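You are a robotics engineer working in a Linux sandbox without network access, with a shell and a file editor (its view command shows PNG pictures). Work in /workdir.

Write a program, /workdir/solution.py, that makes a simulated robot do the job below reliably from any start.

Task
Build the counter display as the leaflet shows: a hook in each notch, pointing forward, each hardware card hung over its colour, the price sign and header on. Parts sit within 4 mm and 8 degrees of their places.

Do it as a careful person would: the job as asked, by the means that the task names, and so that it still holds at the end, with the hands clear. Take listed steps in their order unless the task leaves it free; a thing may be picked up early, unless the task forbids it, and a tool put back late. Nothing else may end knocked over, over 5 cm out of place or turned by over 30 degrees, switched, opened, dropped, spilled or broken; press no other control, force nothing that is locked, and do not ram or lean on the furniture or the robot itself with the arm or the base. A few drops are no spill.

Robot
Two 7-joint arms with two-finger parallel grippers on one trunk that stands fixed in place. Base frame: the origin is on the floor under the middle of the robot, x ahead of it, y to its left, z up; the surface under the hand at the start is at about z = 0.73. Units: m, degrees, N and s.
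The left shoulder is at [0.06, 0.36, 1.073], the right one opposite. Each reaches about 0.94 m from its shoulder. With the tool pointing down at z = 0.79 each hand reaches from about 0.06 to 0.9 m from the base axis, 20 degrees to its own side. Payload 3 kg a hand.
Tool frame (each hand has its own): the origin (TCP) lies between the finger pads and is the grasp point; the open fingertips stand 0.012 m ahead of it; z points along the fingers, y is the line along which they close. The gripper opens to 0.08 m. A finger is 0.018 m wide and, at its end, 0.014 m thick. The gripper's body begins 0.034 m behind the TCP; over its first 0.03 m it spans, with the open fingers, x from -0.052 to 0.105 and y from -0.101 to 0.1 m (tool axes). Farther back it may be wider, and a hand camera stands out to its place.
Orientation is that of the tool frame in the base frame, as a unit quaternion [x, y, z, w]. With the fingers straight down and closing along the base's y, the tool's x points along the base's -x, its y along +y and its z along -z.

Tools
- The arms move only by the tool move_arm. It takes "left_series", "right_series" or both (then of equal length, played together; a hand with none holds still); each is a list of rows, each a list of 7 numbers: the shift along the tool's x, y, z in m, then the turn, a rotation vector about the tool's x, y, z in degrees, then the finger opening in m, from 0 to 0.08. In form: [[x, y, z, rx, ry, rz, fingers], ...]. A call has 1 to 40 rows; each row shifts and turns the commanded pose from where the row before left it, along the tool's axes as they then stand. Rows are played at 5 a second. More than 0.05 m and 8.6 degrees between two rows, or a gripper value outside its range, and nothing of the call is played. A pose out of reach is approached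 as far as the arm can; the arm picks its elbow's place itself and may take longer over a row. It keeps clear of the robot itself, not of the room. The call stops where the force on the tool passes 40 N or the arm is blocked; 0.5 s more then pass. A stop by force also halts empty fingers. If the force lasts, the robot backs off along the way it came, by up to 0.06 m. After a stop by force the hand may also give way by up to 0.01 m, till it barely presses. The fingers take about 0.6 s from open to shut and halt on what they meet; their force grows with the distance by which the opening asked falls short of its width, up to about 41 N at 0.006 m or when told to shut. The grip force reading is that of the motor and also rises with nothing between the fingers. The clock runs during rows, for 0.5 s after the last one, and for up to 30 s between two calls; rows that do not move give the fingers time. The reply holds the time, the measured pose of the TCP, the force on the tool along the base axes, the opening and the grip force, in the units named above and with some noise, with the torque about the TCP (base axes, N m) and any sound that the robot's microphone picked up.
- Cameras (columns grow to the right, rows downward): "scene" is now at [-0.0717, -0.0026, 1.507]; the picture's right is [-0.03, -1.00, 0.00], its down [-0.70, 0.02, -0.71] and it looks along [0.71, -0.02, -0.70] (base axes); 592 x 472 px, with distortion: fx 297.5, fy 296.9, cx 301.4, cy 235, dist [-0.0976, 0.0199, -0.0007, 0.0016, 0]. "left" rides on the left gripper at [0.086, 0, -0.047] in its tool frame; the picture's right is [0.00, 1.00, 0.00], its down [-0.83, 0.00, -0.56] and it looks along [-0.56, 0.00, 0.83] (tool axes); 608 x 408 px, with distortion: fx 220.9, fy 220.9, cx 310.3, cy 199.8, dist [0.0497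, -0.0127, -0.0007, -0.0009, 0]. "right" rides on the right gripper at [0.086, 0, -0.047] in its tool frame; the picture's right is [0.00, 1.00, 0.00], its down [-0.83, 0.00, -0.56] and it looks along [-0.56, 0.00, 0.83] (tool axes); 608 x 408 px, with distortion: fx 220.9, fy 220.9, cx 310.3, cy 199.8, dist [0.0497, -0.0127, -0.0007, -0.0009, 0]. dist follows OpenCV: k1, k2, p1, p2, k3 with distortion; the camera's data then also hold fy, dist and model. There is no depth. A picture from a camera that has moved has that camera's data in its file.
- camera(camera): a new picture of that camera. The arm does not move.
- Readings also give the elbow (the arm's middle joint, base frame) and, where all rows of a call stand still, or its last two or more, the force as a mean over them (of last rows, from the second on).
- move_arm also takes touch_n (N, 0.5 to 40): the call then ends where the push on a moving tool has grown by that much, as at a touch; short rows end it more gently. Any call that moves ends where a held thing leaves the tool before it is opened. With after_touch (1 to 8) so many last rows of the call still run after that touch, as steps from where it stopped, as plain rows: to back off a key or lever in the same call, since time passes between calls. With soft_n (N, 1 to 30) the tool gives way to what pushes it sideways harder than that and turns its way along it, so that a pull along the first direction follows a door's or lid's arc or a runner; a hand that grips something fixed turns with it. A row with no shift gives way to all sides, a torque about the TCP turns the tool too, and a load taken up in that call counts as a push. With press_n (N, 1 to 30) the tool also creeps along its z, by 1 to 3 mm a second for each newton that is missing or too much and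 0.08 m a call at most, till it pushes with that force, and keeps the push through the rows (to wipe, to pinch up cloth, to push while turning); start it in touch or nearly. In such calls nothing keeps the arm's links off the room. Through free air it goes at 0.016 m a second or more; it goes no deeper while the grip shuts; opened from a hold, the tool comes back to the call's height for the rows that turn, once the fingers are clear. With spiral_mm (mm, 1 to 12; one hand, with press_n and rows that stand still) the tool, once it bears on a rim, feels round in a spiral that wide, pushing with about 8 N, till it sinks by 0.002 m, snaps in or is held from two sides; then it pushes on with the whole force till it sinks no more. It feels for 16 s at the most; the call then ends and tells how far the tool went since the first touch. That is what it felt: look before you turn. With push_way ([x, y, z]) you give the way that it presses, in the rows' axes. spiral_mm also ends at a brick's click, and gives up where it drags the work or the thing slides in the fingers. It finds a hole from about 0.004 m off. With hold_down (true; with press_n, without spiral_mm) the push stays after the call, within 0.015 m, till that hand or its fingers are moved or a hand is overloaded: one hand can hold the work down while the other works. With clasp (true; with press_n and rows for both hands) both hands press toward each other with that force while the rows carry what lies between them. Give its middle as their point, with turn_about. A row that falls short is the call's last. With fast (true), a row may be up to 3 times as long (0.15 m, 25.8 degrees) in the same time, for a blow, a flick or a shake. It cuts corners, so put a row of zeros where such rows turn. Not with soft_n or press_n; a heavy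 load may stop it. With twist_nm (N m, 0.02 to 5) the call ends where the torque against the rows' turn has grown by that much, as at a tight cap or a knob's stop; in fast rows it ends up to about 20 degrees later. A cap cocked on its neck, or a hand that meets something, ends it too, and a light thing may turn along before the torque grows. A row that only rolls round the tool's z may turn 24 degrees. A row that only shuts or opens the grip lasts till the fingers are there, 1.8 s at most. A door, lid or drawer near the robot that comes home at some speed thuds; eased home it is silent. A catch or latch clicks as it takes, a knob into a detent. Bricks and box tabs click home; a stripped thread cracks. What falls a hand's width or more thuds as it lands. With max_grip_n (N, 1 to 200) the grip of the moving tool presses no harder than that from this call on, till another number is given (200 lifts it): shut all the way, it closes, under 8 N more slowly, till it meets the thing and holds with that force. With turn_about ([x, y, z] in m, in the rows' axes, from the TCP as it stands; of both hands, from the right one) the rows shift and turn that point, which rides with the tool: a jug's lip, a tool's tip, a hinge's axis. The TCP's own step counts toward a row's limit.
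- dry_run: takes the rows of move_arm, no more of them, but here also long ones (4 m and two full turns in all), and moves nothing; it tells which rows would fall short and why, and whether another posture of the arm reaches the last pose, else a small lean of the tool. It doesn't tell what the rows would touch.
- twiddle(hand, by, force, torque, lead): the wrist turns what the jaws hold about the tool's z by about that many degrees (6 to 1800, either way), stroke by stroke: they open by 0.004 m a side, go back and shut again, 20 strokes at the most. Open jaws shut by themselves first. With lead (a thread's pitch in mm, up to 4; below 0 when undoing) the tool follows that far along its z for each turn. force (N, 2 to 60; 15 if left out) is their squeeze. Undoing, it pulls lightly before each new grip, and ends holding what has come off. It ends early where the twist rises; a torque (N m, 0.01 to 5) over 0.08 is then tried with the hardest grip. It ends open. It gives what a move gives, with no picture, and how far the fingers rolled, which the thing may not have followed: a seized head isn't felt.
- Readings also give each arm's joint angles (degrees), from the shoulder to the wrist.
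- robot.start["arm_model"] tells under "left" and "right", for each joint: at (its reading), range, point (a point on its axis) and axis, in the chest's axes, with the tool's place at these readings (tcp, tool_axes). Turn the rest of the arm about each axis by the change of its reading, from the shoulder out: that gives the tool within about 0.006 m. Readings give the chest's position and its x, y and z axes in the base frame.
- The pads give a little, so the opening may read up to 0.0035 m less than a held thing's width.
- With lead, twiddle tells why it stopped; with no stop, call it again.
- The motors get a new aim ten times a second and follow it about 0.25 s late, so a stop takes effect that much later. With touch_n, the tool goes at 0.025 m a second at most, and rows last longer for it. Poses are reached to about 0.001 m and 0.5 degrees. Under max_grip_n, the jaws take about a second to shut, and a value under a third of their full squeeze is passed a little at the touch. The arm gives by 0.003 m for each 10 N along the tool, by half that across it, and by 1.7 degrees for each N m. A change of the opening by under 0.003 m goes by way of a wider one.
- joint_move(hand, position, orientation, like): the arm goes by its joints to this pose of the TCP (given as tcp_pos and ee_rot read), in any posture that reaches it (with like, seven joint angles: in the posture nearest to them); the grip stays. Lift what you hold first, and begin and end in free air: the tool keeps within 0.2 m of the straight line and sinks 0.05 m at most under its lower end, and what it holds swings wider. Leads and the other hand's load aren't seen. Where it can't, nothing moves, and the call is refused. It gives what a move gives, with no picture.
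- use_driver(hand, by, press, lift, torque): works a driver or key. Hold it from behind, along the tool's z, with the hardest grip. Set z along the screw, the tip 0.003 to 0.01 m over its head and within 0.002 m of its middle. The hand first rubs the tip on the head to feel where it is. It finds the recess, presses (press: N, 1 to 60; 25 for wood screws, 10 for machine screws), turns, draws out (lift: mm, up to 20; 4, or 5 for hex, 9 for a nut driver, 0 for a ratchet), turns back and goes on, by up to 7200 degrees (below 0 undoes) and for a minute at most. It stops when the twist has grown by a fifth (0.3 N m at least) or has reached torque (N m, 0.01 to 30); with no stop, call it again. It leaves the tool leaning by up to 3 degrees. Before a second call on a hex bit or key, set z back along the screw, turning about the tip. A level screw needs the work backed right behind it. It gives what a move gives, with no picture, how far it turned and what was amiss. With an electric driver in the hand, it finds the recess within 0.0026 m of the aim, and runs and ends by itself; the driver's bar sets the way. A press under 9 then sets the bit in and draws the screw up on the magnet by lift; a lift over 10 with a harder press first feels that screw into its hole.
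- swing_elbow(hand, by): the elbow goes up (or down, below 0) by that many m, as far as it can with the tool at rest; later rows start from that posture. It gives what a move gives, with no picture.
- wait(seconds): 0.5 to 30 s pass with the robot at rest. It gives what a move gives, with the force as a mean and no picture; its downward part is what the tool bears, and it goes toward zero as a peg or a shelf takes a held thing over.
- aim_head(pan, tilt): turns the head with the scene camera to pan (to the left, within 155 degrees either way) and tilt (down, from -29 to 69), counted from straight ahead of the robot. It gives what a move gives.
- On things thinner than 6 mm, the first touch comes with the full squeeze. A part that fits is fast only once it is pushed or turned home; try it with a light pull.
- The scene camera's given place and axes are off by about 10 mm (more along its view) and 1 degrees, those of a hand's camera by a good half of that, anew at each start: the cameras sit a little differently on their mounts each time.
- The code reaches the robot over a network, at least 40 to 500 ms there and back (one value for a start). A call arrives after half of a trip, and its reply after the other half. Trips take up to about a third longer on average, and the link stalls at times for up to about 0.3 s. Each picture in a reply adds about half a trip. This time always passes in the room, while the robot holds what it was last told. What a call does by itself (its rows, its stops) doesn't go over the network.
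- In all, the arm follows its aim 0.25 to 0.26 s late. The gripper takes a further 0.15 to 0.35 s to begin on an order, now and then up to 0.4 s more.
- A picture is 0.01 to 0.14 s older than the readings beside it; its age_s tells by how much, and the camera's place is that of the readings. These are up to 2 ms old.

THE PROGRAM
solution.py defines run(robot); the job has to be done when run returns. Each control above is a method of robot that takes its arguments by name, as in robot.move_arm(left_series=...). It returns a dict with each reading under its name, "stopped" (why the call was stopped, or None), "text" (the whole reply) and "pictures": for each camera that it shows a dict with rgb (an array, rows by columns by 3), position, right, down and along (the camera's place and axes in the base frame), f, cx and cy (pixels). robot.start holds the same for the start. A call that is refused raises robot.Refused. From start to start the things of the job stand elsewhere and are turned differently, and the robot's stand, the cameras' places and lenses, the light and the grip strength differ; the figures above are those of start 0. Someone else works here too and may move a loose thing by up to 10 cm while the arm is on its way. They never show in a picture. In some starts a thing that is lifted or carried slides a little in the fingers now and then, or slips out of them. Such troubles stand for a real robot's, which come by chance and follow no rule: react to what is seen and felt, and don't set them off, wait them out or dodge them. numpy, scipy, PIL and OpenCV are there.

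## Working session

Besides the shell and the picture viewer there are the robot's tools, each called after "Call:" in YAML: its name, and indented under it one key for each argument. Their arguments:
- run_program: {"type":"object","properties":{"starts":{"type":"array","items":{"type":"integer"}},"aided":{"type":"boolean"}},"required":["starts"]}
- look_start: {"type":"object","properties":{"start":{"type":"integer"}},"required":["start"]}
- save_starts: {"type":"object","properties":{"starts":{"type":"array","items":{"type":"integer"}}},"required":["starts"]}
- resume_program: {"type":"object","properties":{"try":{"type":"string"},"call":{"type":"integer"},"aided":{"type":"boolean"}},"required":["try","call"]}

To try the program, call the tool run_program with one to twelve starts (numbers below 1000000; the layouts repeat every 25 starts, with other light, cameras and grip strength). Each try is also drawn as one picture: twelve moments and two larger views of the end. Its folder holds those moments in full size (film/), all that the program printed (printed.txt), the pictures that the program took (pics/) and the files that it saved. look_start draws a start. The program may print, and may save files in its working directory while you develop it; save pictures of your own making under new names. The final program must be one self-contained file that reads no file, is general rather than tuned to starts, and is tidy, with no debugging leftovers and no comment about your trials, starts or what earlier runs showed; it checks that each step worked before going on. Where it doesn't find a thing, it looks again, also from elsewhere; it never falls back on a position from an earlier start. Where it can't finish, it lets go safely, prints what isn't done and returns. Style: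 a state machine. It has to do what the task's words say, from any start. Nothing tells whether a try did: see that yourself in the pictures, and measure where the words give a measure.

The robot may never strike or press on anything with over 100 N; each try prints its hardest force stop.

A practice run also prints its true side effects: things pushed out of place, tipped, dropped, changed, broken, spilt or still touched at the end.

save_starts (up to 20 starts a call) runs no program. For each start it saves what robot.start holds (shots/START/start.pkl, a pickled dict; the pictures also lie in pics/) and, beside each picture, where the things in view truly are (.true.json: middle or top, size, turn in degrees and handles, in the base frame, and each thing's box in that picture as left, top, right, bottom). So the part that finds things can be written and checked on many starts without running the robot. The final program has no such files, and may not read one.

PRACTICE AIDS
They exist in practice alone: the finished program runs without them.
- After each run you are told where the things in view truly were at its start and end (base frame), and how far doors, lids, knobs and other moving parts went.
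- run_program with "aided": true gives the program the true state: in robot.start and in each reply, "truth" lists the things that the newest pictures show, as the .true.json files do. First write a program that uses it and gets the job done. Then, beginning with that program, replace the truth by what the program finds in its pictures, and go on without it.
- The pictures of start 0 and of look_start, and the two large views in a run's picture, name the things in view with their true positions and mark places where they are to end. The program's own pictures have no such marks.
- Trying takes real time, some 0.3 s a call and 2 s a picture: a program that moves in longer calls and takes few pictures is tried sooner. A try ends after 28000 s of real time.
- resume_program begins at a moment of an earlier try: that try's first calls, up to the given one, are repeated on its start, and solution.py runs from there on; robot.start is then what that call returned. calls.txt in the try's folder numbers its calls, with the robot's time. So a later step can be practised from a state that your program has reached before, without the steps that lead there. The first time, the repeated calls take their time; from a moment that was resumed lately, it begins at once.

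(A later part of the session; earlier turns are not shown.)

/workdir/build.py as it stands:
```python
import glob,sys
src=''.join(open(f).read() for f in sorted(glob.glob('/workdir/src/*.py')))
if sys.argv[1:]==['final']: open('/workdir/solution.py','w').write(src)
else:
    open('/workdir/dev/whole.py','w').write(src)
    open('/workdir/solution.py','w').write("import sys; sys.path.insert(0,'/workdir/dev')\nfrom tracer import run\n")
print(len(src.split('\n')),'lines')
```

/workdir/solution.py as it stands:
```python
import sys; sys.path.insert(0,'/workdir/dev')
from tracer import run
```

```bash
cd /workdir; cat src/d_kit.py src/f_world.py
```

```text
# ---------------------------------------------------------------- the hand and the kit (sizes in mm)

FINGER_SPARE, PAD_GIVE, GRAZE = 0.004, 0.0037, 3e-4
STANDOFF = 0.06
PAD = np.array([(x, 0, z) for x in np.linspace(-8, 8, 13) for z in np.linspace(-5, 11, 13)]) / 1000
HAND_BODY = boxes_of(box(19, 101, (-50, -35)), box(24, 103, (-105, -46)), box((-53, -20), 20, (-80, -36)),
                     box((76, 114), 17, (-84, -42)), box((20, 95), 10, (-108, -70)), box(44, 100, (-150, -104)),
                     paint=Paint.ROBOT)


def finger_boxes(opening):
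    steps = (((0, 14.6), (-6, 12.5)), ((5, 20), (-14, -1)), ((9, 26), (-26, -11)), ((10, 27), (-42, -20)))
    return boxes_of(*[box(9 + (z[1] < -5), side * (500 * opening + np.array(y)), z) for side in (-1, 1) for y, z in steps],
                    paint=Paint.ROBOT)


def hand_boxes(opening, sweep=0.0, margin=0.0):
    """Fingers, palm and wrist in the tool frame, drawn back by `sweep`; `margin` pads all but the fingers."""
    hand = finger_boxes(opening) + HAND_BODY.grown(margin)
    return Boxes(moved(hand.poses, -Z * sweep / 2), hand.halves + Z * sweep / 2, hand.paints)


class Grips:
    """Ways to hold a part, one row for each.

    poses, widths: the tool in the part's frame and the width held, with the fingers shut
    takes, spans: the same for the open fingers, before the part has turned into line with them
    points: where the part is pinched; merits: how well
    firm: whether it is held well enough to be fitted in its place
    margins: the room that is asked for round the body of the hand
    """

    def __init__(self, **columns):
        vars(self).update(columns)

    def __len__(self):
        return len(self.widths)

    def __add__(self, other):
        return Grips(**{name: np.concatenate([column, vars(other)[name]]) for name, column in vars(self).items()})

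    def only(self, which):
        return Grips(**{name: column[which] for name, column in vars(self).items()})

    def but(self, **columns):
        return Grips(**{**vars(self), **columns})

    def taking(self):
        return self.but(poses=self.takes, widths=self.spans)

    def turned(self, axes, degrees):
        """The turns about these axes through the points at which the part is pinched."""
        about = np.radians(degrees) * np.broadcast_to(axes, self.points.shape)
        return twist(np.c_[self.points, about]) @ twist(np.c_[-self.points, 0 * about])

    def gaps(self, T, obstacles, most, sweep=STANDOFF):
        """Room that the open hand has on its way to or from each grip on a part at T."""
        room = np.zeros(len(self))
        for width, margin in set(zip(self.widths, self.margins)):
            these = (self.widths == width) & (self.margins == margin)
            hand = hand_boxes(min(width + 2 * FINGER_SPARE, 0.08), sweep, margin)
            room[these] = hand.gaps(T @ self.poses[these], obstacles, most)
        return room


class Kind:
    """A kind of part.

    holds: (point, closing axis, width, merit) of the places where the fingers may take it
    twins: the motions that leave it looking the same
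    stable, shaky: those of its axes that may point up; it is set aside only with a stable one up
    rockers: the axes about which it may be set down a little tipped, as it rocks back by itself
    light: whether the slightest pinch holds it firmly enough
    """

    def __init__(self, name, shape, holds, twins, stable, shaky, rockers=(), light=False):
        self.name, self.shape, self.holds, self.light = name, shape, holds, light
        self.twins = [np.eye(4)] + twins
        self.rests = np.array([self.resting(up) for up in (*stable, *shaky)])
        ups = sorted({tuple(np.round(twin[:3, :3] @ up)) for up in stable for twin in self.twins})
        self.stable = [self.resting(np.array(up)) for up in ups]
        self.tipped = [(self.resting(np.array(up)), self.resting(np.array(up), turn(axis, degrees)))
                       for up in ups for axis in rockers for degrees in (-18, 18)]

    def resting(self, up, tip=np.eye(4)):
        """Its pose on a level surface, with its middle over the origin."""
        T = inv(pose(self.shape.middle) @ tip @ frame(0, up, np.eye(3)[np.abs(up).argmin()]))
        return moved(T, -Z * apply(T, self.shape.corners)[:, 2].min())

    def pinch(self, poses, width):
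        """For each tool pose in the part's frame: how well the pads hold it, whether at all, and whether firmly."""
        touched = np.einsum("nij,pj->npi", poses[:, :3, :3], PAD + Y * (width / 2 - 0.001)) + poses[:, None, :3, 3]
        touched = (self.shape.solid.distance(touched.reshape(-1, 3)) < 0).reshape(len(poses), -1)
        count = touched.sum(1)
        centre = touched @ PAD / np.maximum(count, 1)[:, None]
        spread = np.sqrt(np.maximum(touched @ (PAD ** 2).sum(1) / np.maximum(count, 1) - (centre ** 2).sum(1), 0))
        bite = np.where(touched, 0.012 - PAD[:, 2], 0).max(1)
        return (spread / 0.006 + np.minimum(bite, 0.012) / 0.012, count >= 3,
                (count >= 4) & (spread > 0.002) & (bite > 0.003))

    def grips(self):
        found = []
        for point, axis, width, merit in self.holds:
            point, width = np.array(point) / 1000, width / 1000
            facing = frame(point, np.roll(axis, 1), np.roll(axis, 2))
            poses = np.array([facing @ turn(Y, degrees) @ shift(z=depth) for degrees in range(0, 360, 15)
                              for depth in np.arange(-20.8, 2, 1.2) / 1000])
            merits, held, firm = self.pinch(poses, width)
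            free = held & (hand_boxes(width + 0.001, 0, 0.004).gaps(poses, self.shape.solid, 0.001) > GRAZE)
            found += [(poses[k] @ turn(Z, roll), width, merit + merits[k], point, firm[k] and merit > -1 or self.light)
                      for k in np.flatnonzero(free) for roll in (0, 180)]
        poses, widths, merits, points, firm = map(np.array, zip(*found))
        grips = Grips(poses=poses, widths=widths, takes=poses, spans=widths, merits=merits, points=points, firm=firm,
                      margins=np.full(len(poses), 0.004))
        return grips.only(grips.gaps(np.eye(4), self.shape.solid, 0.001) > GRAZE)


def polygon(corners):
    return list(zip(corners, np.roll(corners, 1, 0)))


def card_shape(colour):
    turns = np.radians(np.arange(0, 360, 30))
    lines = []
    for x in (-1.15, 1.15):
        lines += polygon(np.c_[np.full(len(turns), x), 5.3 * np.cos(turns), HOLE_Z + 5.3 * np.sin(turns)])
        lines += [((x, -23, z), (x, 23, z)) for z in (14, 23)]
    return Shape({colour: [box(1, 23, 46)]},
                 {Paint.TEAL: [box(1.1, 23, (14, 23))],
                  Paint.ANY: [box(1.1, 4.5, (HOLE_Z - 4.5, HOLE_Z + 4.5)), box(1.1, 11, (-30, 6))]},
                 lines, clear=[box(7, 15.5, (-34.2, 10.2))])


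HALF_TURN = [turn(Z, 180)]
POST_Y = (-150, 150)
NOTCH_Y = (-102, -34, 34, 102)
PATCHES = {Paint.RED: 102, Paint.YELLOW: 34, Paint.BLUE: -34, Paint.GREEN: -102}
PATCH_X, PLINTH_TOP, SOCKET_X, SLOT_X = 55, 16, 85, 23
SHOULDER, BAR_HEIGHT, HOLE_Z, CARD_X = 150, 20, 32, 48

POST = Kind("post", Shape({Paint.BROWN: [box(9, 9, (0, SHOULDER)), box(6, 6, (SHOULDER, 187)), box(4.7, 4.7, (187, 190))]}),
            [((0, 0, z), axis, 18, -abs(z - 95) / 300) for z in (25, 70, 100, 130) for axis in (X, Y)]
            + [((0, 0, 172), axis, 12, -0.4) for axis in (X, Y)],
            [turn(Z, degrees) for degrees in (90, 180, 270)], [X], [Z])

PRICE = Kind("price sign", Shape({Paint.WHITE: [box(2, 35, (0, 42))]},
                                 {Paint.ANY: [box(2.1, 28, (29, 37))], Paint.DIGITS: [box(2.1, 17, (8, 26))]}),
             [((0, y, 32), X, 4, -abs(y) / 100) for y in (-20, 0, 20)] + [((0, 0, z), Y, 70, -0.3) for z in (18, 31)],
             HALF_TURN, [Z], [X, Y], light=True)

CROSSBAR = Kind("crossbar", Shape({Paint.WHITE: [box(7, 138, (0, BAR_HEIGHT))]
                                   + [wall for y in POST_Y for wall in tube(0, y, (12, 12), (6.5, 6.5), (0, BAR_HEIGHT))]
                                   + [box(7, (y + s * 10, y + s * 13), (BAR_HEIGHT, 24)) for y in NOTCH_Y for s in (-1, 1)]}),
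                [((0, y, 11), X, 14, -abs(y) / 250) for y in (-118, -68, -34, 0, 34, 68, 118)]
                + [((0, y, 11), X, 24, -0.8) for y in POST_Y]
                + [((0, y, 10), Z, 20, -0.2 - abs(y) / 250) for y in (-68, 0, 68)]
                + [((x, y, z), Y, 24, -2) for x in (-14, 14) for y in POST_Y for z in (5, 15)],
                HALF_TURN, [Z, X], [-Z])

HEADER = Kind("header", Shape({Paint.TEAL: [box(3, 138, (17, 66))],
                               Paint.ORANGE: [box(12, (y - 12, y + 12), (0, 30)) for y in POST_Y]}),
              [((0, y, 54), X, 6, -abs(y) / 250) for y in (-110, -70, -35, 0, 35, 70, 110)]
              + [((0, y, 41.5), Z, 49, -0.2 - abs(y) / 250) for y in (-70, 0, 70)]
              + [((x, y, z), Y, 24, -1.5) for x in (-9, 9) for y in POST_Y for z in (15, 24)],
              HALF_TURN, [Z], [X])

HOOK = Kind("hook", Shape({Paint.BLACK: [box(10.5, 8, (21, 24)), box((7.6, 10.5), 8, (0, 21)), box((-10.5, -7.6), 8, (0, 21))]},
                          rods=[((-10.5, 0, 3.3), (-59, 0, 3.3), 1.6), ((-59, 0, 3.3), (-68, 0, 8.8), 1.6)],
                          spacing=0.002),
            [((0, 0, 17), Y, 16, 0), ((0, 0, 15), X, 21, 0)] + [((0, y, 17), X, 21, -1) for y in (-4, 4)]
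            + [((x, 0, 12), Z, 24, -1.5) for x in (-8, 8)]
            + [((x, 0, 3.3), axis, 3.2, -2) for x in (-26, -45) for axis in (Y, Z)],
            [], [Z, Y, -Y], [-Z, -X], [X])

CARD = Kind("card", card_shape(Paint.ANY),
            [((0, 0, z), Y, 46, 0) for z in (-34, -14, 6)] + [((0, 0, 32), Y, 46, -1)] + [((x, 0, -12), Y, 31, 0) for x in (-4, 4)]
            + [((x, y, -12), Z, 44.4, -0.1) for x in (-4, 4) for y in (-8, 8)],
            HALF_TURN, [X], [Z, -Z, Y], [Y, Z])

PLINTH = Shape({Paint.TEAL: [box((7.5, 116.5), 169.5, (0, PLINTH_TOP))],
                Paint.ORANGE: [wall for y in POST_Y for wall in tube(SOCKET_X, y, (14.3, 14.3), (11.3, 11.3), (PLINTH_TOP, 52))]
                + tube(SLOT_X, 0, (6.6, 40), (2.8, 36.5), (PLINTH_TOP, 24.6))},
               {colour: [box((PATCH_X - 11, PATCH_X + 11), (y - 21, y + 21), (PLINTH_TOP, PLINTH_TOP + 1))]
                for colour, y in PATCHES.items()},
               [line for y in PATCHES.values() for line in polygon([(PATCH_X + 11 * a, y + 21 * b, PLINTH_TOP + 1.01)
                                                                    for a, b in ((-1, -1), (1, -1), (1, 1), (-1, 1))])],
               spacing=0.004)

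BOARD = Shape({Paint.BOARD: [box(170, 440, (-10, 0))]}, {Paint.WHITE: [box((-165, -150), (320, 431), (0, 0.1))]}, spacing=0.01)
HOLDERS = boxes_of(*[wall for y in (240, 320) for wall in tube(100, y, (17.7, 17.7), (11, 11), (0, 22.4))],
                   *[box((x - 5.5, x + 5.5), (y - 29, y + 29), (0, 10.5)) for x in (-12, 84) for y in (-255, -345)],
                   *tube(-100, -300, (6, 41), (3, 37), (0, 10.3)),
                   *[box((-85, -35), (y - 5, y + 5), (0, 8)) for y in (-68, 68)], paint=Paint.BROWN)
IN_HOLDERS = {POST: [shift(0.1, 0.24), shift(0.1, 0.32)], PRICE: [shift(-0.1, -0.3)], CROSSBAR: [shift(-0.06, 0, 0.008)]}
TABLE = boxes_of(box((-210, 550), 600, (-60, -10)), paint=Paint.TABLE)
STAND = [box((3, 45), 210, (25, 220)), box((45, 100), 210, (55, 140))]
LEAFLET = Shape({Paint.WHITE: [box((0, 3), 210, (0, 297))]}, {Paint.WHITE: STAND}, clear=STAND, spacing=0.01)
LEAFLET_LEAN = 30
TABLE_HEIGHT, TOLERANCE = 0.73, (0.004, 8)
ROBOT_STAND = boxes_of(box((-300, 190), 600, (0, 790)))
EASY_REACH = boxes_of(box((-210, 130), 520, 2000))
UNSEEN_TABLE = boxes_of(box((450, 1400), 900, (0, 950)), box((900, 1400), 900, (0, 1010)))
UNSEEN_PART = boxes_of(box((-210, 280), 600, (0, 80)))
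UNSEEN_THINGS = boxes_of(box((-110, 190), 400, (0, 195)), box(200, 470, (0, 80)), box((230, 450), 430, (0, 270)))


# ---------------------------------------------------------------- what is known of the table

class Trouble(Exception):
    """A step did not go as planned."""


class Part:
    """`misses` lists the grips that came to nothing, as tool poses in the part's frame."""

    def __init__(self, kind, colour=None):
        self.kind, self.colour = kind, colour
        self.shape = card_shape(colour) if colour else kind.shape
        self.name = f"{colour.name.lower()} {kind.name}" if colour else kind.name
        self.pose = self.last_seen = None
        self.misses, self.missing = [], False

    @property
    def solid(self):
        return self.shape.solid.carried(self.pose)

    @property
    def middle(self):
        return apply(self.pose, self.shape.middle)

    def marks(self, T=None):
        """Some points strewn over the part, where it is or else at T."""
        return apply(self.pose if T is None else T, self.shape.skin[:30])

    def travel(self, T):
        """The longest way that any of these points would go if the part were moved to T."""
        return np.linalg.norm(self.marks(T) - self.marks(), axis=1).max()

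    def like(self, T):
        """Of the poses in which the part looks as it does now, the one nearest to T."""
        return min((self.pose @ twin for twin in self.kind.twins), key=lambda same: gap(same, T)[1])

    def nearest(self, T):
        """Of the poses in which the part would look as at T, the one nearest to its own."""
        return min((T @ twin for twin in self.kind.twins), key=lambda same: gap(same, self.pose)[1])

    def miss(self, T):
        """How far the part's middle is from where it would be at T, and by how much it is turned."""
        middle = pose(self.shape.middle)
        return gap(self.like(T) @ middle, T @ middle)


class Place:
    """Where a part is to end (mm, in the board's frame), and the places whose parts carry it.

    way: the offsets by which a part leaves the place; at the last but one it is just free
    play: how far it may be off along each axis at that point and still go in; 0 along the way itself
    force: the push (N) that it may take to get a part in
    drop: how far over the place it is let go, where the fingers have no room lower down or nothing may be pressed
    part, found: the part that is in it, and the pose in which that was found to sit
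    """

    def __init__(self, name, kind, home, way, play, force, supports=(), drop=0, colour=None):
        self.name, self.kind, self.colour, self.supports = name, kind, colour, supports
        self.force, self.drop = force, drop / 1000
        self.home, self.way, self.play = pose(np.array(home) / 1000), np.array(way) / 1000, np.array(play) / 1000
        self.part, self.found, self.setbacks, self.tries = None, None, 0, 0

    def takes(self, part):
        return part.kind is self.kind and part.colour is self.colour

    def carried(self):
        return all(support.part for support in self.supports)

    def fill(self, part):
        self.part = part
        for place in (self, *self.supports):
            place.found = place.part.pose


def leaflet_places():
    """The places in the leaflet's order."""
    def upward(depth):
        return [(0, 0, depth + 6), (0, 0, depth + 27)]

    bar_z = PLINTH_TOP + SHOULDER
    hook_z, header_z = bar_z - 1, bar_z + BAR_HEIGHT
    posts = [Place(f"{side} post", POST, (SOCKET_X, y, PLINTH_TOP), upward(36), (2, 2, 0), 12)
             for side, y in zip(("right", "left"), POST_Y)]
    price = Place("price sign", PRICE, (SLOT_X, 0, PLINTH_TOP), upward(9), (0.8, 1.5, 0), 7)
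    bar = Place("crossbar", CROSSBAR, (SOCKET_X, 0, bar_z), upward(40), (1.6, 1.6, 0), 8, posts)
    hooks = {y: Place(f"hook over {colour.name.lower()}", HOOK, (SOCKET_X, y, hook_z), upward(23), (0.6, 2, 0), 4, [bar], 6)
             for colour, y in reversed(PATCHES.items())}
    over_the_tip = [(0, 0, 3.7), (-21, 0, 3.7), (-31, 0, 8.7), (-40, 0, 9.2), (-59, 0, 9.2)]
    cards = [Place(f"{colour.name.lower()} card", CARD, (CARD_X, y, hook_z - HOLE_Z - 0.4), over_the_tip, (0, 3, 3), 3,
                   [hooks[y]], 1.5, colour) for colour, y in PATCHES.items()]
    header = Place("header", HEADER, (SOCKET_X, 0, header_z), upward(20), (1.6, 1.6, 0), 8, posts)
    return [*posts, price, bar, *hooks.values(), *cards, header]


class World:
    """The board's pose, the leaflet, the parts and their places; a pose is None while it is not known.

    `plinth` is the board's pose again, as the hand that works at the display has last measured it."""

    def __init__(self):
        self.board = self.plinth = None
        self.leaflet = Part(Kind("leaflet", LEAFLET, [], [], [], []))
        self.parts = ([Part(kind) for kind in (CROSSBAR, HEADER, POST, POST, PRICE)]
                      + [Part(CARD, colour) for colour in PATCHES] + [Part(HOOK) for _ in NOTCH_Y])
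        self.places = leaflet_places()

    def known(self, *without):
        return [part for part in (self.leaflet, *self.parts) if part.pose is not None and part not in without]

    def lost(self):
        """The parts that are still to be sought."""
        return [part for part in self.parts if part.pose is None and not part.missing]

    def place_of(self, part):
        return next((place for place in self.places if place.part is part), None)

    def loose(self, *without):
        return [part for part in self.known(self.leaflet, *without) if not self.place_of(part)]

    def vacate(self, part):
        for place in self.places:
            if place.part is part:
                place.part = None

    def lose(self, part):
        self.vacate(part)
        part.pose, part.last_seen = None, part.last_seen if part.pose is None else part.pose

    def bears(self, part):
        """Whether the part carries another one that is in its place, and so must be in its own."""
        return any(place.part and support.part is part for place in self.places for support in place.supports)

    def hanger(self, part):
        """The card's place on whose hook the part hangs, well or badly, if there is one."""
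        return next((place for place in self.places if part.kind is place.kind is CARD and place.carried()
                     and part.miss(self.seat(place))[0] < 0.035), None)

    def take_stock(self):
        """Note which parts have left their places, and which have come to sit in one."""
        for place in self.places:
            if place.part and not (place.carried() and within(place.part.miss(place.found), *np.multiply(TOLERANCE, 1.5))):
                place.part = None
            for part in self.loose():
                if (not place.part and place.carried() and place.takes(part)
                        and within(part.miss(self.rest(place)), *np.multiply(TOLERANCE, 0.9))):
                    place.fill(part)

    def seat(self, place):
        """The pose in which a part fits the place, as its supports really stand."""
        home = self.plinth @ place.home
        if not place.supports or not place.carried():
            return home
        if len(place.supports) == 1:
            support = place.supports[0]
            return support.part.like(self.board @ support.home) @ inv(support.home) @ place.home
        right, left = (apply(support.part.pose, POST.shape.high * Z) for support in place.supports)
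        return frame((*(right + left)[:2] / 2, home[2, 3]), Z, np.cross(left - right, Z))

    def off_seat(self, place, offset):
        """The pose of a part at this offset from its seat; a card stays plumb, however its hook may droop."""
        T, hole = self.seat(place) @ pose(offset), HOLE_Z / 1000 * Z
        return moved(frame(apply(T, hole), Z, T[:3, 0]), -hole) if place.kind is CARD else T

    def rest(self, place):
        """The pose in which a part stays when it is let go in its seat; the header tips forward with the laden crossbar."""
        return self.off_seat(place, 0 * Z) @ turn(Y, -2 * (place.kind is HEADER))

    def ground(self):
        return (TABLE + BOARD.solid).carried(self.board)

    def sunk(self, shape, poses):
        """How deep the shape reaches into the board or the table at each pose."""
        on_board = np.float32(inv(self.board) @ poses)
        x, y, z = (on_board[:, :3, :3] @ np.float32(shape.corners.T) + on_board[:, :3, 3:]).transpose(1, 0, 2)
        inside = np.minimum(BOARD.high[0] - np.abs(x), BOARD.high[1] - np.abs(y))
        return np.maximum(np.where(inside > 0, np.minimum(inside, -z), -1), BOARD.low[2] - z).max(1)

    def things(self, *without):
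        """All that stands on the board and the table."""
        return sum((part.solid for part in self.known(*without)), (HOLDERS + PLINTH.solid).carried(self.board))

    def obstacles(self, *without):
        """What the arms must keep clear of; before the first survey, all the room in which things may stand."""
        if self.board is None:
            return UNSEEN_TABLE
        if self.leaflet.pose is None:
            return self.ground() + UNSEEN_THINGS.carried(self.board)
        return self.ground() + self.things(*without)

    def peril(self, points):
        """How far beyond easy reach a part might bounce if it fell from each of the points."""
        points = apply(inv(self.board), points)
        return np.maximum(EASY_REACH.distance(points) + 0.4 * points[:, 2], 0)

    def hiding_room(self):
        """The room that a lost part may take up."""
        return UNSEEN_PART.carried(self.board) if any(part.last_seen is not None for part in self.lost()) else Boxes()

    def shown(self, *without):
        """The leaflet and the parts, as a camera sees them."""
        return sum((part.shape.shown.carried(part.pose) for part in self.known(*without)), Boxes())

    def drawn(self, *without):
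        """All that is known, as a camera sees it."""
        if self.board is None:
            return Boxes()
        return (TABLE + BOARD.shown + HOLDERS + PLINTH.shown).carried(self.board) + self.shown(*without)
```

```bash
cd /workdir; cat src/g_arm.py src/i_eyes.py; head -30 src/a_geom.py
```

```text
# ---------------------------------------------------------------- moving the arms

class Rig:
    """The robot with its latest readings."""

    def __init__(self, robot, world):
        self.robot, self.world, self.readings = robot, world, robot.start
        self.arms = [Arm(self, "left"), Arm(self, "right")]
        self.arms[0].other, self.arms[1].other = self.arms[::-1]

    def ask(self, control, **arguments):
        """Run one control and tell why it stopped early, if it did."""
        try:
            self.readings = getattr(self.robot, control)(**arguments)
        except self.robot.Refused as refusal:
            raise Trouble(f"{control} was refused: {refusal}") from None
        return self.readings["stopped"]


class Arm:
    """One arm. `aim` is the commanded pose; `load` is the part that it holds, and `grip` tells how."""

    def __init__(self, rig, side):
        self.rig, self.world, self.side, self.other = rig, rig.world, side, None
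        start = rig.readings
        self.chain = Chain(start["arm_model"][side], pose(start["chest position"], np.array(start["chest axes"]).T))
        self.outward = -self.chain.inward * Y
        self.aim, self.opening = self.pose, float(np.clip(self.width, 0, 0.08))
        self.load = self.grip = None
        parked = frame(self.chain.shoulder + (0.36, 0, -0.02) + 0.12 * self.outward, -Z, -X)
        self.parked = self.chain.solve(parked, self.chain.seeds(parked[None])[0, :1], 100)[0][0]

    def reading(self, name):
        return self.rig.readings[f"{self.side}_{name}"]

    @property
    def pose(self):
        return pose(self.reading("tcp_pos"), Rotation.from_quat(self.reading("ee_rot")).as_matrix())

    @property
    def posture(self):
        return np.radians(self.reading("joint angles"))

    @property
    def width(self):
        return self.reading("grip_width")

    @property
    def force(self):
        return np.array(self.reading("ft_force"))

    def hand(self):
        """The hand and what it holds, in the tool frame."""
        if self.load is None:
            return hand_boxes(self.width)
        return hand_boxes(self.width) + self.load.shape.solid.carried(inv(self.grip.poses[0]))

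    def links(self, posture=None):
        centres = self.chain.balls((self.posture if posture is None else posture)[None])[0]
        return Boxes([pose(c) for c in centres], np.outer(self.chain.ball_radii, np.ones(3)) * 0.9, Paint.ROBOT)

    def body(self):
        return self.links() + hand_boxes(self.width).carried(self.pose)

    def link_room(self, Q, obstacles):
        centres = self.chain.balls(Q)
        return ((obstacles + ROBOT_STAND).distance(centres.reshape(-1, 3)).reshape(len(Q), -1) - self.chain.ball_radii).min(1)

    def room(self, Q, obstacles):
        """Least gap between the arm, with its load, and the obstacles in each posture."""
        return np.minimum(self.link_room(Q, obstacles), self.hand().gaps(self.chain.tool(Q), obstacles, 0.04))

    def reach(self, paths, obstacles, start=None):
        """For each path of tool poses, the best postures to follow it with and their cost (infinite if none)."""
        if start is None:
            seeds = self.chain.seeds(paths[:, 0])
            seeds = np.concatenate([seeds, np.tile(self.posture, (len(paths), 1, 1))], 1)
        else:
            seeds = np.tile(start, (len(paths), 1, 1))
        count = seeds.shape[1]
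        Q = np.repeat(seeds.reshape(-1, 1, 7), paths.shape[1], 1)
        cost = np.zeros(len(Q))
        live = np.arange(len(Q))
        for k in range(paths.shape[1]):
            if not len(live):
                break
            before = Q[live, max(k - 1, 0)]
            Q[live, k], good = self.chain.solve(paths[live // count, k], before)
            if k or start is not None:
                good &= np.abs(Q[live, k] - before).max(1) < np.radians(50)
            room = self.link_room(Q[live, k], obstacles)
            cost[live] = np.maximum(cost[live], self.chain.strain(Q[live, k]) + np.maximum(0.03 - room, 0) * 30)
            live = live[good & (room > 0.006)]
        cost = np.where(np.isin(np.arange(len(Q)), live), cost, np.inf) + 0.1 * np.abs(Q[:, 0] - self.posture).max(1)
        best = cost.reshape(-1, count).argmin(1) + count * np.arange(len(paths))
        return Q[best], cost[best]

    def vias(self, posture):
        """Postures some way up, back or to the side from this one."""
        T = self.chain.tool(posture[None])[0]
        home = unit((self.chain.shoulder - T[:3, 3]) * (1, 1, 0))
        offsets = [rise * Z + pull * home + side * np.cross(Z, home)
                   for rise, pull in ((0.06, 0), (0.12, 0), (0.12, 0.05), (0.2, 0.02), (0.2, 0.12), (0.03, 0.12), (0.3, 0.2))
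                   for side in (0, -0.07, 0.07)] + [-0.08 * T[:3, 2], 0.06 * (Z - T[:3, 2])]
        postures, good = self.chain.solve(np.array([moved(T, offset) for offset in offsets]), np.tile(posture, (len(offsets), 1)))
        return postures[good]

    def route(self, goal):
        """Postures that lead to the goal with room to spare, if there are any; a load is kept low and over the board."""
        if np.abs(goal - self.posture).max() < np.radians(0.3):
            return []
        obstacles = self.world.obstacles(self.load) + self.other.body()
        ends = np.array([self.posture, goal])
        end_points, end_room = self.chain.tool(ends)[:, :3, 3], self.room(ends, obstacles)
        middle = ends.mean(0) * (1, 0, 1, 0, 1, 1, 1) + np.radians([[0, a, 0, b, 0, 0, 0] for a, b in ((0, 100), (15, 85))])
        nodes = np.vstack([ends, *map(self.vias, ends), middle, self.parked])
        lengths = np.abs(nodes[:, None] - nodes) @ (0.8, 0.8, 0.5, 0.6, 0.3, 0.3, 0.2)

        def toll(a, b):
            """Nothing for a stretch with ample room, more for a tight one; less room will do near the ends."""
            Q = np.linspace(nodes[a], nodes[b], 3 + int(lengths[a, b] / 0.015))
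            away = np.linalg.norm(self.chain.tool(Q)[:, None, :3, 3] - end_points, axis=2)
            room, least = self.room(Q, obstacles), np.minimum(0.7 * end_room, end_room - 0.001)
            return next((cost for cost, growth, ample in ((0, 0.2, 0.03), (0.5, 0.04, 0.014))
                         if (room > np.minimum((least + growth * away).min(1), ample)).all()), np.inf)

        costs, tried = lengths + 0.3, set()
        if self.load:
            points = self.chain.tool(nodes)[:, :3, 3]
            perils = self.world.peril(points)
            costs += 15 * (perils[:, None] + perils) * np.linalg.norm(points[:, None] - points, axis=2)
        while True:
            total, onward = dijkstra(costs, indices=1, return_predecessors=True)
            if np.isinf(total[0]):
                return None
            way = [0]
            while way[-1] != 1:
                way.append(onward[way[-1]])
            untried = [(a, b) for a, b in zip(way, way[1:]) if {(a, b), (b, a)}.isdisjoint(tried)]
            if not untried:
                return nodes[way[1:]]
            a, b = min(untried, key=min)
            tried.add((a, b))
            costs[[a, b], [b, a]] += toll(a, b)

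    def follow(self, way):
        """Go through the postures; with a load in short stretches, as the robot may pick a way of its own for long ones."""
        for posture in way:
            poses = self.chain.tool(np.linspace(self.posture, posture, 9))
            turning = sum(gap(a, b)[1] for a, b in zip(poses, poses[1:])) if self.load else 0
            for stop in np.linspace(self.posture, posture, 2 + int(turning / 65))[1:]:
                self.swing(stop)

    def travel(self, goal):
        """Go to a posture by the joints, round all that is known to stand in the way."""
        way = self.route(goal)
        if way is None:
            raise Trouble(f"the {self.side} arm finds no free way")
        self.follow(way)

    def swing(self, posture):
        """Move straight by the joints; where the robot will not, go by halves and in the end by rows."""
        start = self.posture
        poses = self.chain.tool(np.linspace(start, posture, 9))
        points, target = poses[:, :3, 3], poses[-1]
        bulge = np.linalg.norm(points - np.linspace(points[0], points[-1], 9), axis=1).max()
        try:
            if bulge > 0.15 or points[:, 2].min() < points[[0, -1], 2].min() - 0.035:
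                raise Trouble("the way bends too much for one move")
            stopped = self.rig.ask("joint_move", hand=self.side, position=target[:3, 3].tolist(),
                                   orientation=Rotation.from_matrix(target[:3, :3]).as_quat().tolist(),
                                   like=np.degrees(posture).tolist())
        except Trouble:
            if np.abs(posture - start).max() > np.radians(30):
                self.swing((start + posture) / 2)
                return self.swing(posture)
            stopped = self.glide(*poses[2::2])
        else:
            self.arrive(target, stopped)
        if stopped or gap(self.pose, target)[0] > 0.01:
            raise Trouble(f"the {self.side} arm was stopped on its way: {stopped}")

    def parked_now(self):
        return np.abs(self.parked - self.posture).max() < np.radians(8)

    def park(self):
        if not self.parked_now():
            self.travel(self.parked)

    def arrive(self, target, stopped):
        """Keep track of the commanded pose and of the load after a move."""
        distance, degrees = gap(self.pose, target)
        self.aim = self.pose if stopped or distance > 0.004 or degrees > 2 else target
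        if self.load is not None:
            self.load.pose = self.pose @ inv(self.grip.poses[0])
            if self.width < min(0.4 * self.grip.widths[0], self.grip.widths[0] - PAD_GIVE) or "left the tool" in (stopped or ""):
                self.note_slip()

    def note_slip(self):
        lost, self.load = self.load, None
        self.world.lose(lost)
        raise Trouble(f"the {lost.name} has slipped out of the {self.side} hand")

    def glide(self, *targets, step=0.02, opening=None, **options):
        """Move the tool in straight lines through the targets; tells why it stopped early, if it did."""
        self.opening = self.opening if opening is None else float(min(opening, 0.08))
        poses = [self.aim]
        for target in targets:
            distance, degrees = gap(poses[-1], target)
            count = int(max(1, np.ceil(distance / step), np.ceil(degrees / 6)))
            poses += [between(poses[-1], target, (k + 1) / count) for k in range(count)]
        for first in range(0, len(poses) - 1, 40):
            stretch = poses[first:first + 41]
            steps = [untwist(inv(a) @ b) for a, b in zip(stretch, stretch[1:])]
            rows = [[*v[:3].tolist(), *np.degrees(v[3:]).tolist(), self.opening] for v in steps]
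            stopped = self.rig.ask("move_arm", **{f"{self.side}_series": rows}, **options)
            self.arrive(stretch[-1], stopped)
            if stopped:
                return stopped
        return None

    def settle(self, target, within=0.0003):
        """Take out what is left of the tool's lag behind a pose in free air."""
        for _ in range(3):
            distance, degrees = gap(self.pose, target)
            if distance < within and degrees < 0.25:
                break
            self.glide(self.aim @ inv(self.pose) @ target)

    def feel(self, *targets, step=0.004, force=5):
        """Move so that the tool truly passes through the targets, and end at a touch; tells whether it touched."""
        lag = self.aim @ inv(self.pose)
        return bool(self.glide(*[lag @ target for target in targets], step=step, touch_n=force))

    def fingers(self, opening):
        if abs(min(opening, 0.08) - self.opening) > 5e-4:
            self.glide(self.aim, opening=opening)

    def withdraw(self, distance):
        return distance > 0 and self.feel(self.pose @ shift(z=-distance), step=0.005, force=8)

    def hold(self, part, grip, tool):
        """Note that the fingers hold a part, with the tool at this pose in its frame."""
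        self.load, part.pose = part, self.pose @ inv(tool)
        self.grip = grip.but(poses=tool[None], spans=grip.widths)

    def release(self):
        self.load = None
        self.fingers(self.grip.widths[0] + 2 * FINGER_SPARE)


# ---------------------------------------------------------------- looking

# Where the left camera stands, what it looks at (mm, in the board's frame) and where its picture's down points.
HIGH_VIEWS = [((-250, 400, 310), (-90, 380, 0), X), ((-30, 330, 300), (20, 100, 0), -Y), ((110, 400, 330), (110, 380, 0), -X),
              ((90, 130, 330), (70, 100, 0), -X), ((-150, 80, 330), (-120, 80, 0), -X), ((-170, 200, 300), (50, 150, 0), X),
              ((-50, 20, 300), (0, 220, 0), Y)]
CLOSE_VIEWS = [((30, 130, 170), (55, 20, 16), -Y), ((30, 20, 190), (55, 20, 16), -X), ((-20, -40, 160), (55, 40, 16), X + Y)]
SLIDE = (0.003, 5)
SIGHT_WAYS = np.array([(turn(Z, round_about) @ turn(Y, -up))[:3, 0]
                       for up in (5, 20, 35, 50, 65, 80) for round_about in range(0, 360, 20)])
SIGHT_FRAMES = np.array([[frame(0, -way, np.cross(way, Z)) @ turn(Z, roll) for roll in range(0, 360, 45)] for way in SIGHT_WAYS])


class Eyes:
    """Takes pictures and keeps the world in step with them; `views` holds those since a part was last moved."""

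    def __init__(self, rig):
        self.rig, self.world, self.views = rig, rig.world, []
        pictures = rig.readings["pictures"]
        self.lenses = {camera: Lens(picture) for camera, picture in pictures.items()}
        self.mounts = {arm: inv(arm.pose) @ given_pose(pictures[arm.side]) for arm in rig.arms}
        self.random = np.random.default_rng(0)

    def picture(self, camera, blockers):
        view = View(self.rig.robot.camera(camera=camera)["pictures"][camera], self.lenses[camera], blockers)
        view.weigh_colours(self.world.drawn())
        return view

    def shoot(self, arm):
        view = self.picture(arm.side, finger_boxes(arm.width).carried(arm.pose) + arm.other.body())
        self.views = self.views[-19:] + [view]
        return view

    def glance(self, arm):
        """Fresh views: from a working arm, whose readings or load set the frame, and from the other one if that is watching."""
        self.views = []
        self.shoot(arm).play = 1.5 if arm.load else 0.1
        if not arm.other.parked_now():
            self.shoot(arm.other).play = 4

    def point(self, arm, cameras, shunned=Boxes()):
        """Bring a hand's camera to the first of these poses that the arm can get to; tells whether there was one."""
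        tools = cameras @ inv(self.mounts[arm])
        tools = tools[np.isfinite(arm.chain.ease(tools))]
        obstacles = self.world.obstacles() + self.world.hiding_room() + arm.other.body() + shunned
        batches = (some[arm.hand().gaps(some, obstacles, 0.03) > 0.018][:24] for some in np.array_split(tools, 1 + len(tools) // 50))
        reached = (arm.reach(some[:, None], obstacles) for some in batches if len(some))
        for posture in itertools.islice((q for postures, costs in reached for q in postures[costs < 2.5][:2, 0]), 4):
            way = arm.route(posture)
            if way is not None:
                arm.follow(way)
                return True
        return False

    def tour(self, stops, scatter=0.0):
        """Take a picture with each hand from each of the stops, or from as near to it as there is room."""
        for arm in self.rig.arms:
            mirror = np.array([1, arm.outward[1], 1])
            for eye, target, down in stops:
                eye, target = apply(self.world.board, np.array([eye, target]) * mirror / 1000)
                eye += scatter * self.random.uniform(-1, 1, 3) * (1, 1, 0)
                home = unit((arm.chain.shoulder - eye) * (1, 1, 0))
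                shifts = sorted((rise * Z + pull * home for rise in np.arange(0, 0.1, 0.015) for pull in np.arange(0, 0.2, 0.02)),
                                key=np.linalg.norm)
                if self.point(arm, np.array([frame(eye + v, target - eye - v, np.cross(down * mirror, target - eye - v))
                                             for v in shifts])):
                    self.shoot(arm)
            arm.park()

    def vantages(self, arm, points, distance, screens, across):
        """Camera poses and their merits, the best first: from where the points are in sight and have not been seen yet.

        `across` is a line along which a look would tell most, if there is one."""
        middle = points.mean(0)
        earlier = [view.eye - middle for view in self.views if view.project(middle)[1]]
        novelty = [min([angle(way, other) for other in earlier if np.linalg.norm(other) < 1.6 * distance] + [50]) / 50
                   for way in SIGHT_WAYS]
        in_sight = [1 - screens.hide(points, middle + distance * way).mean() for way in SIGHT_WAYS]
        merits = 3 * np.array(in_sight) + 1.5 * np.array(novelty) + 0.5 * SIGHT_WAYS[:, 2] + np.abs(SIGHT_WAYS @ across)
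        further = np.array([1, 1.25, 1.55])[:, None, None]
        cameras = (SIGHT_FRAMES @ np.array([shift(z=-distance * factor) for factor in further.ravel()])[:, None, None])
        cameras = moved(cameras.reshape(-1, 4, 4), middle)
        tools = cameras @ inv(self.mounts[arm])
        merits = (np.broadcast_to(merits[:, None] - 1.5 * further, (3, *SIGHT_FRAMES.shape[:2])).ravel() + arm.chain.ease(tools)
                  + 0.15 * np.einsum("nij,ij->n", tools[:, :3, :3], arm.pose[:3, :3])
                  - np.linalg.norm(tools[:, :3, 3] - arm.pose[:3, 3], axis=1))
        order = np.argsort(-merits)[:900]
        return cameras[order], merits[order]

    def look_at(self, points, distance, part=None, busy=None):
        """Take one more picture of the points, which may lie on a part; a busy arm stays where it is meanwhile."""
        screens = (self.world.drawn(part) + (busy.body() if busy else Boxes())).grown(-0.002)
        options = [(arm, *self.vantages(arm, points, distance, screens, 0 * Z)) for arm in self.rig.arms if arm is not busy]
        for arm, cameras, _ in sorted(options, key=lambda option: -option[2][0]):
            if not busy:
                arm.other.park()
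            if self.point(arm, cameras, busy.body().grown(0.02) if busy else Boxes()):
                self.shoot(arm)
                break

    def look_at_part(self, part, busy=None):
        self.look_at(part.marks(), 0.12 + 0.4 * np.ptp(part.shape.corners), part, busy)

    def watch(self, arm, site, room):
        """Bring the other hand's camera to where it sees the held part and its site, but keeps out of the room."""
        part = arm.load
        screens = (self.world.drawn(part) + arm.body()).grown(-0.002)
        cameras, _ = self.vantages(arm.other, np.vstack([part.marks(), part.marks(site.pose)]),
                                   0.15 + 0.3 * np.ptp(part.shape.corners), screens, arm.pose[:3, 1])
        self.point(arm.other, cameras, room.grown(0.015))

    def find_board(self):
        """Find the plinth roughly: with the head's camera, turned this way and that, or else with a hand's."""
        level = TABLE_HEIGHT - BOARD.low[2] + (PLINTH_TOP + 1) / 1000
        for pan, tilt in ((0, 45), (0, 35), (20, 45), (-20, 45), (0, 58)):
            self.rig.ask("aim_head", pan=pan, tilt=tilt)
            found = find_patches(self.picture("scene", Boxes()), level)
            if found:
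                return found[0]
        for arm, ahead in itertools.product(self.rig.arms, (0.75, 0.6, 0.9)):
            eye, target = np.array([0.45, 0, 1.15]) + 0.1 * arm.outward, np.array([ahead, 0, level])
            arm.other.park()
            found = self.point(arm, frame(eye, target - eye, -Y)[None]) and find_patches(self.shoot(arm), level)
            if found:
                return found[0]
        raise Trouble("the plinth is nowhere to be seen")

    def calibrate(self, roughly):
        """Find where the board lies and how the hands' cameras sit, from the plinth in all the views."""
        if roughly:
            level = apply(self.world.board, Z * (PLINTH_TOP + 1) / 1000)[2]
            sightings = [(view, *patch) for view in self.views for found in [find_patches(view, level)] if found for patch in found[1]]
            if min(sum(view.lens is self.lenses[arm.side] for view, _, _ in sightings) for arm in self.rig.arms) < 8:
                self.world.board = None
                raise Trouble("the hands' cameras see too little of the plinth")
            self.world.board = align_patches(self.world.board, sightings)
        plinth = Guess(PLINTH, self.world.board, spread_of(5, (0.01, 0.01, 1)))
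        adjust([plinth], self.views, self.world.shown(), lenses=[self.lenses[arm.side] for arm in self.rig.arms])
        self.world.board = self.world.plinth = plinth.pose
        for view in self.views:
            view.weigh_colours(self.world.drawn())

    def first_survey(self, scatter):
        """Find the board, the leaflet and the parts, and how the cameras sit."""
        if self.world.board is None:
            self.world.board = self.find_board()
        self.views = []
        self.tour(HIGH_VIEWS, scatter)
        self.calibrate(roughly=True)
        self.world.leaflet.pose = Finder(self.world, self.world.leaflet, self.views).leaflet().pose
        doubtful = self.seek_lost()
        self.tour(CLOSE_VIEWS)
        self.calibrate(roughly=False)
        for part in self.world.known(self.world.leaflet):
            self.confirm(part)
        for part in doubtful:
            self.inspect(part)
        self.world.take_stock()

    def survey(self, scatter):
        """Look over the whole table again."""
        self.views = []
        self.tour(HIGH_VIEWS, scatter)
        self.update(self.world.known(self.world.leaflet))

    def look_around(self, point):
        """Look at the surroundings of a point, and at the board below it, from three sides."""
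        self.views = []
        below = np.r_[point[:2], self.world.board[2, 3] + 0.01]
        ring = np.array([below + 0.07 * turn(Z, degrees)[:3, 0] for degrees in range(0, 360, 30)] + 4 * [point])
        for _ in range(3):
            self.look_at(ring, 0.22)
        self.update([part for part in self.world.known(self.world.leaflet) if part.solid.distance(ring).min() < 0.06])

    def update(self, parts):
        """Check those of the parts that the views show, and seek all that are lost."""
        shown = [part for part in parts if not self.world.bears(part) and Finder(self.world, part, self.views).shows()]
        unsure = [part for part in shown if not self.confirm(part)]
        doubtful = self.seek_lost()
        for part in unsure:
            self.locate(part)
        for part in doubtful:
            self.inspect(part)
        self.world.take_stock()

    def confirm(self, part, *other_poses, least=0.0):
        """Whether the views bear out that the part is about where it is thought to be; if so, its pose is refined."""
        finder = Finder(self.world, part, self.views)
        guess = finder.follow(*other_poses)
        if not guess:
            return False
        doubt = guess.doubt(part.shape.corners)
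        has_moved = part.travel(guess.pose) > 0.003 + doubt
        if finder.trust(guess) < (1 if has_moved else least):
            return False
        if has_moved or doubt < 0.0015:
            part.pose = guess.pose
        return True

    def locate(self, part, *other_poses, busy=None):
        """Make sure where a part is: in doubt with more looks, and then by a search. It is lost if that fails."""
        for least in (0.3, 0.1):
            if self.confirm(part, *other_poses, least=least):
                return
            self.look_at_part(part, busy)
        if not self.confirm(part, *other_poses):
            self.search(part)

    def search(self, part):
        """Seek a part all over the views; tells how far the find is to be trusted."""
        finder = Finder(self.world, part, self.views)
        seats = [self.world.rest(place) for place in self.world.places
                 if place.takes(part) and place.carried() and place.part in (None, part)]
        guess = finder.search([T for T in (part.pose, part.last_seen) if T is not None][:1] + seats)
        if guess:
            part.pose = guess.pose
        else:
            self.world.lose(part)
        return finder.certainty(guess)

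    def seek_lost(self):
        """Seek the lost parts; gives the finds that are in doubt."""
        return [part for part in self.world.parts if part.pose is None and 0 < self.search(part) < 1]

    def inspect(self, part):
        """Have a closer look at a part, from two sides, and fit it afresh."""
        for _ in range(2):
            self.look_at_part(part)
        self.search(part)

    def follow_droop(self, place):
        """Note how far the hook in a place has drooped under the weight of the cards."""
        hook, fits = place.part, []
        for degrees in (0, -2.5, 2.5, 5):
            guess = Guess(hook.shape, place.found @ turn(Y, -degrees), spread_of(1.2, 1), place.found)
            adjust([guess], self.views, self.world.shown(hook))
            fits.append((guess.edge_support - 20 * bool(degrees), guess.first))
        place.found = max(fits, key=lambda fit: fit[0])[1]

    def gauge(self, place, guesses):
        """Fit the plinth, what carries a place and these guesses (by part) to the views, and the views to each other."""
        for support in place.supports:
            if support.kind is HOOK:
                self.follow_droop(support)
            spread = spread_of(1.2, 1.5 if support.kind is HOOK else 0.3)
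            guesses = {**guesses, support.part: Guess(support.part.shape, support.found, spread)}
        plinth = Guess(PLINTH, self.world.board, spread_of((1.2, 1.2, 0.8), 0.15), self.world.board @ place.home)
        self.views = adjust([plinth, *guesses.values()], self.views, self.world.shown(*guesses))
        self.world.plinth = plinth.pose
        for part, guess in guesses.items():
            part.pose = guess.pose

    def fit_load(self, arm):
        """The pose in which the views show the held part, and how far that is to be trusted."""
        finder = Finder(self.world, arm.load, self.views)
        guess = finder.in_hand(arm.pose, arm.grip)
        return guess.pose, finder.trust(guess)

    def check_hold(self, arm, place=None):
        """Measure how the held part sits in the fingers, and where a place is; tells whether the part has slid.

        What the hand's own camera shows of a slide is in doubt till the other hand has seen it from the side."""
        part, before = arm.load, arm.load.pose
        self.glance(arm)
        if place:
            self.gauge(place, {})
        T, trust = self.fit_load(arm)
        if arm.other.parked_now() and not place and (trust < -0.6 or not within(part.miss(T), *SLIDE)):
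            self.watch(arm, Site(part.pose), arm.body())
            self.glance(arm)
            T, trust = self.fit_load(arm)
        if arm.width < 0.001 and trust < -0.5:
            arm.note_slip()
        if not within(part.miss(T), 0.0015, 2.5):
            part.pose = T
            part.pose = self.fit_load(arm)[0]
        if place:
            self.gauge(place, {part: pinched(part.shape, part.pose, arm.pose, arm.grip, 1)})
        arm.hold(part, arm.grip, inv(part.pose) @ arm.pose)
        return not within(part.miss(before), *SLIDE)

    def sits_well(self, part, place, strictly):
        """Whether the views show a part in its place; strictly, with some of the tolerance to spare."""
        if part.miss(self.world.rest(place))[0] > 0.012:
            return False
        self.gauge(place, {part: Finder(self.world, part, []).loosely(part.pose, 1)})
        rest = self.world.rest(place)
        if not strictly:
            return within(part.miss(rest), *TOLERANCE)
        sideways = abs(apply(inv(rest), part.middle)[1])
        return within(part.miss(rest), *np.multiply(TOLERANCE, 0.75)) and (part.kind is not POST or sideways < 0.0015)
import copy
import enum
import functools
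import itertools

import cv2
import numpy as np
from scipy.optimize import least_squares
from scipy.sparse.csgraph import dijkstra
from scipy.spatial import ConvexHull
from scipy.spatial.transform import Rotation

X, Y, Z = np.eye(3)


# ---------------------------------------------------------------- rigid motions

def unit(v):
    v = np.asarray(v, float)
    return v / np.maximum(np.linalg.norm(v, axis=-1, keepdims=True), 1e-12)


def pose(position=(0, 0, 0), rotation=None):
    T = np.eye(4)
    T[:3, 3] = position
    if rotation is not None:
        T[:3, :3] = rotation
    return T
```

```bash
cd /workdir; echo '{"troubles":14,"seconds":3600}' > dev/opts.json; python build.py final; python -c "import ast;ast.parse(open('solution.py').read())"; grep -n "open(\|/workdir\|TEST\|pickle" solution.py | head; free -m; cp solution.py /tmp/final_v1.py
```

```text
2832 lines
2002:    def into_the_open(self, shunned=Boxes()):
2100:        return leg or endings and planner.into_the_open()
2106:        return planner.any_sources() and (planner.aside(later.endings(sites), (), later, shunned) or planner.into_the_open(shunned))
               total        used        free      shared  buff/cache   available
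Mem:            3984         472        2881          13         926        3512
Swap:              0           0           0
```

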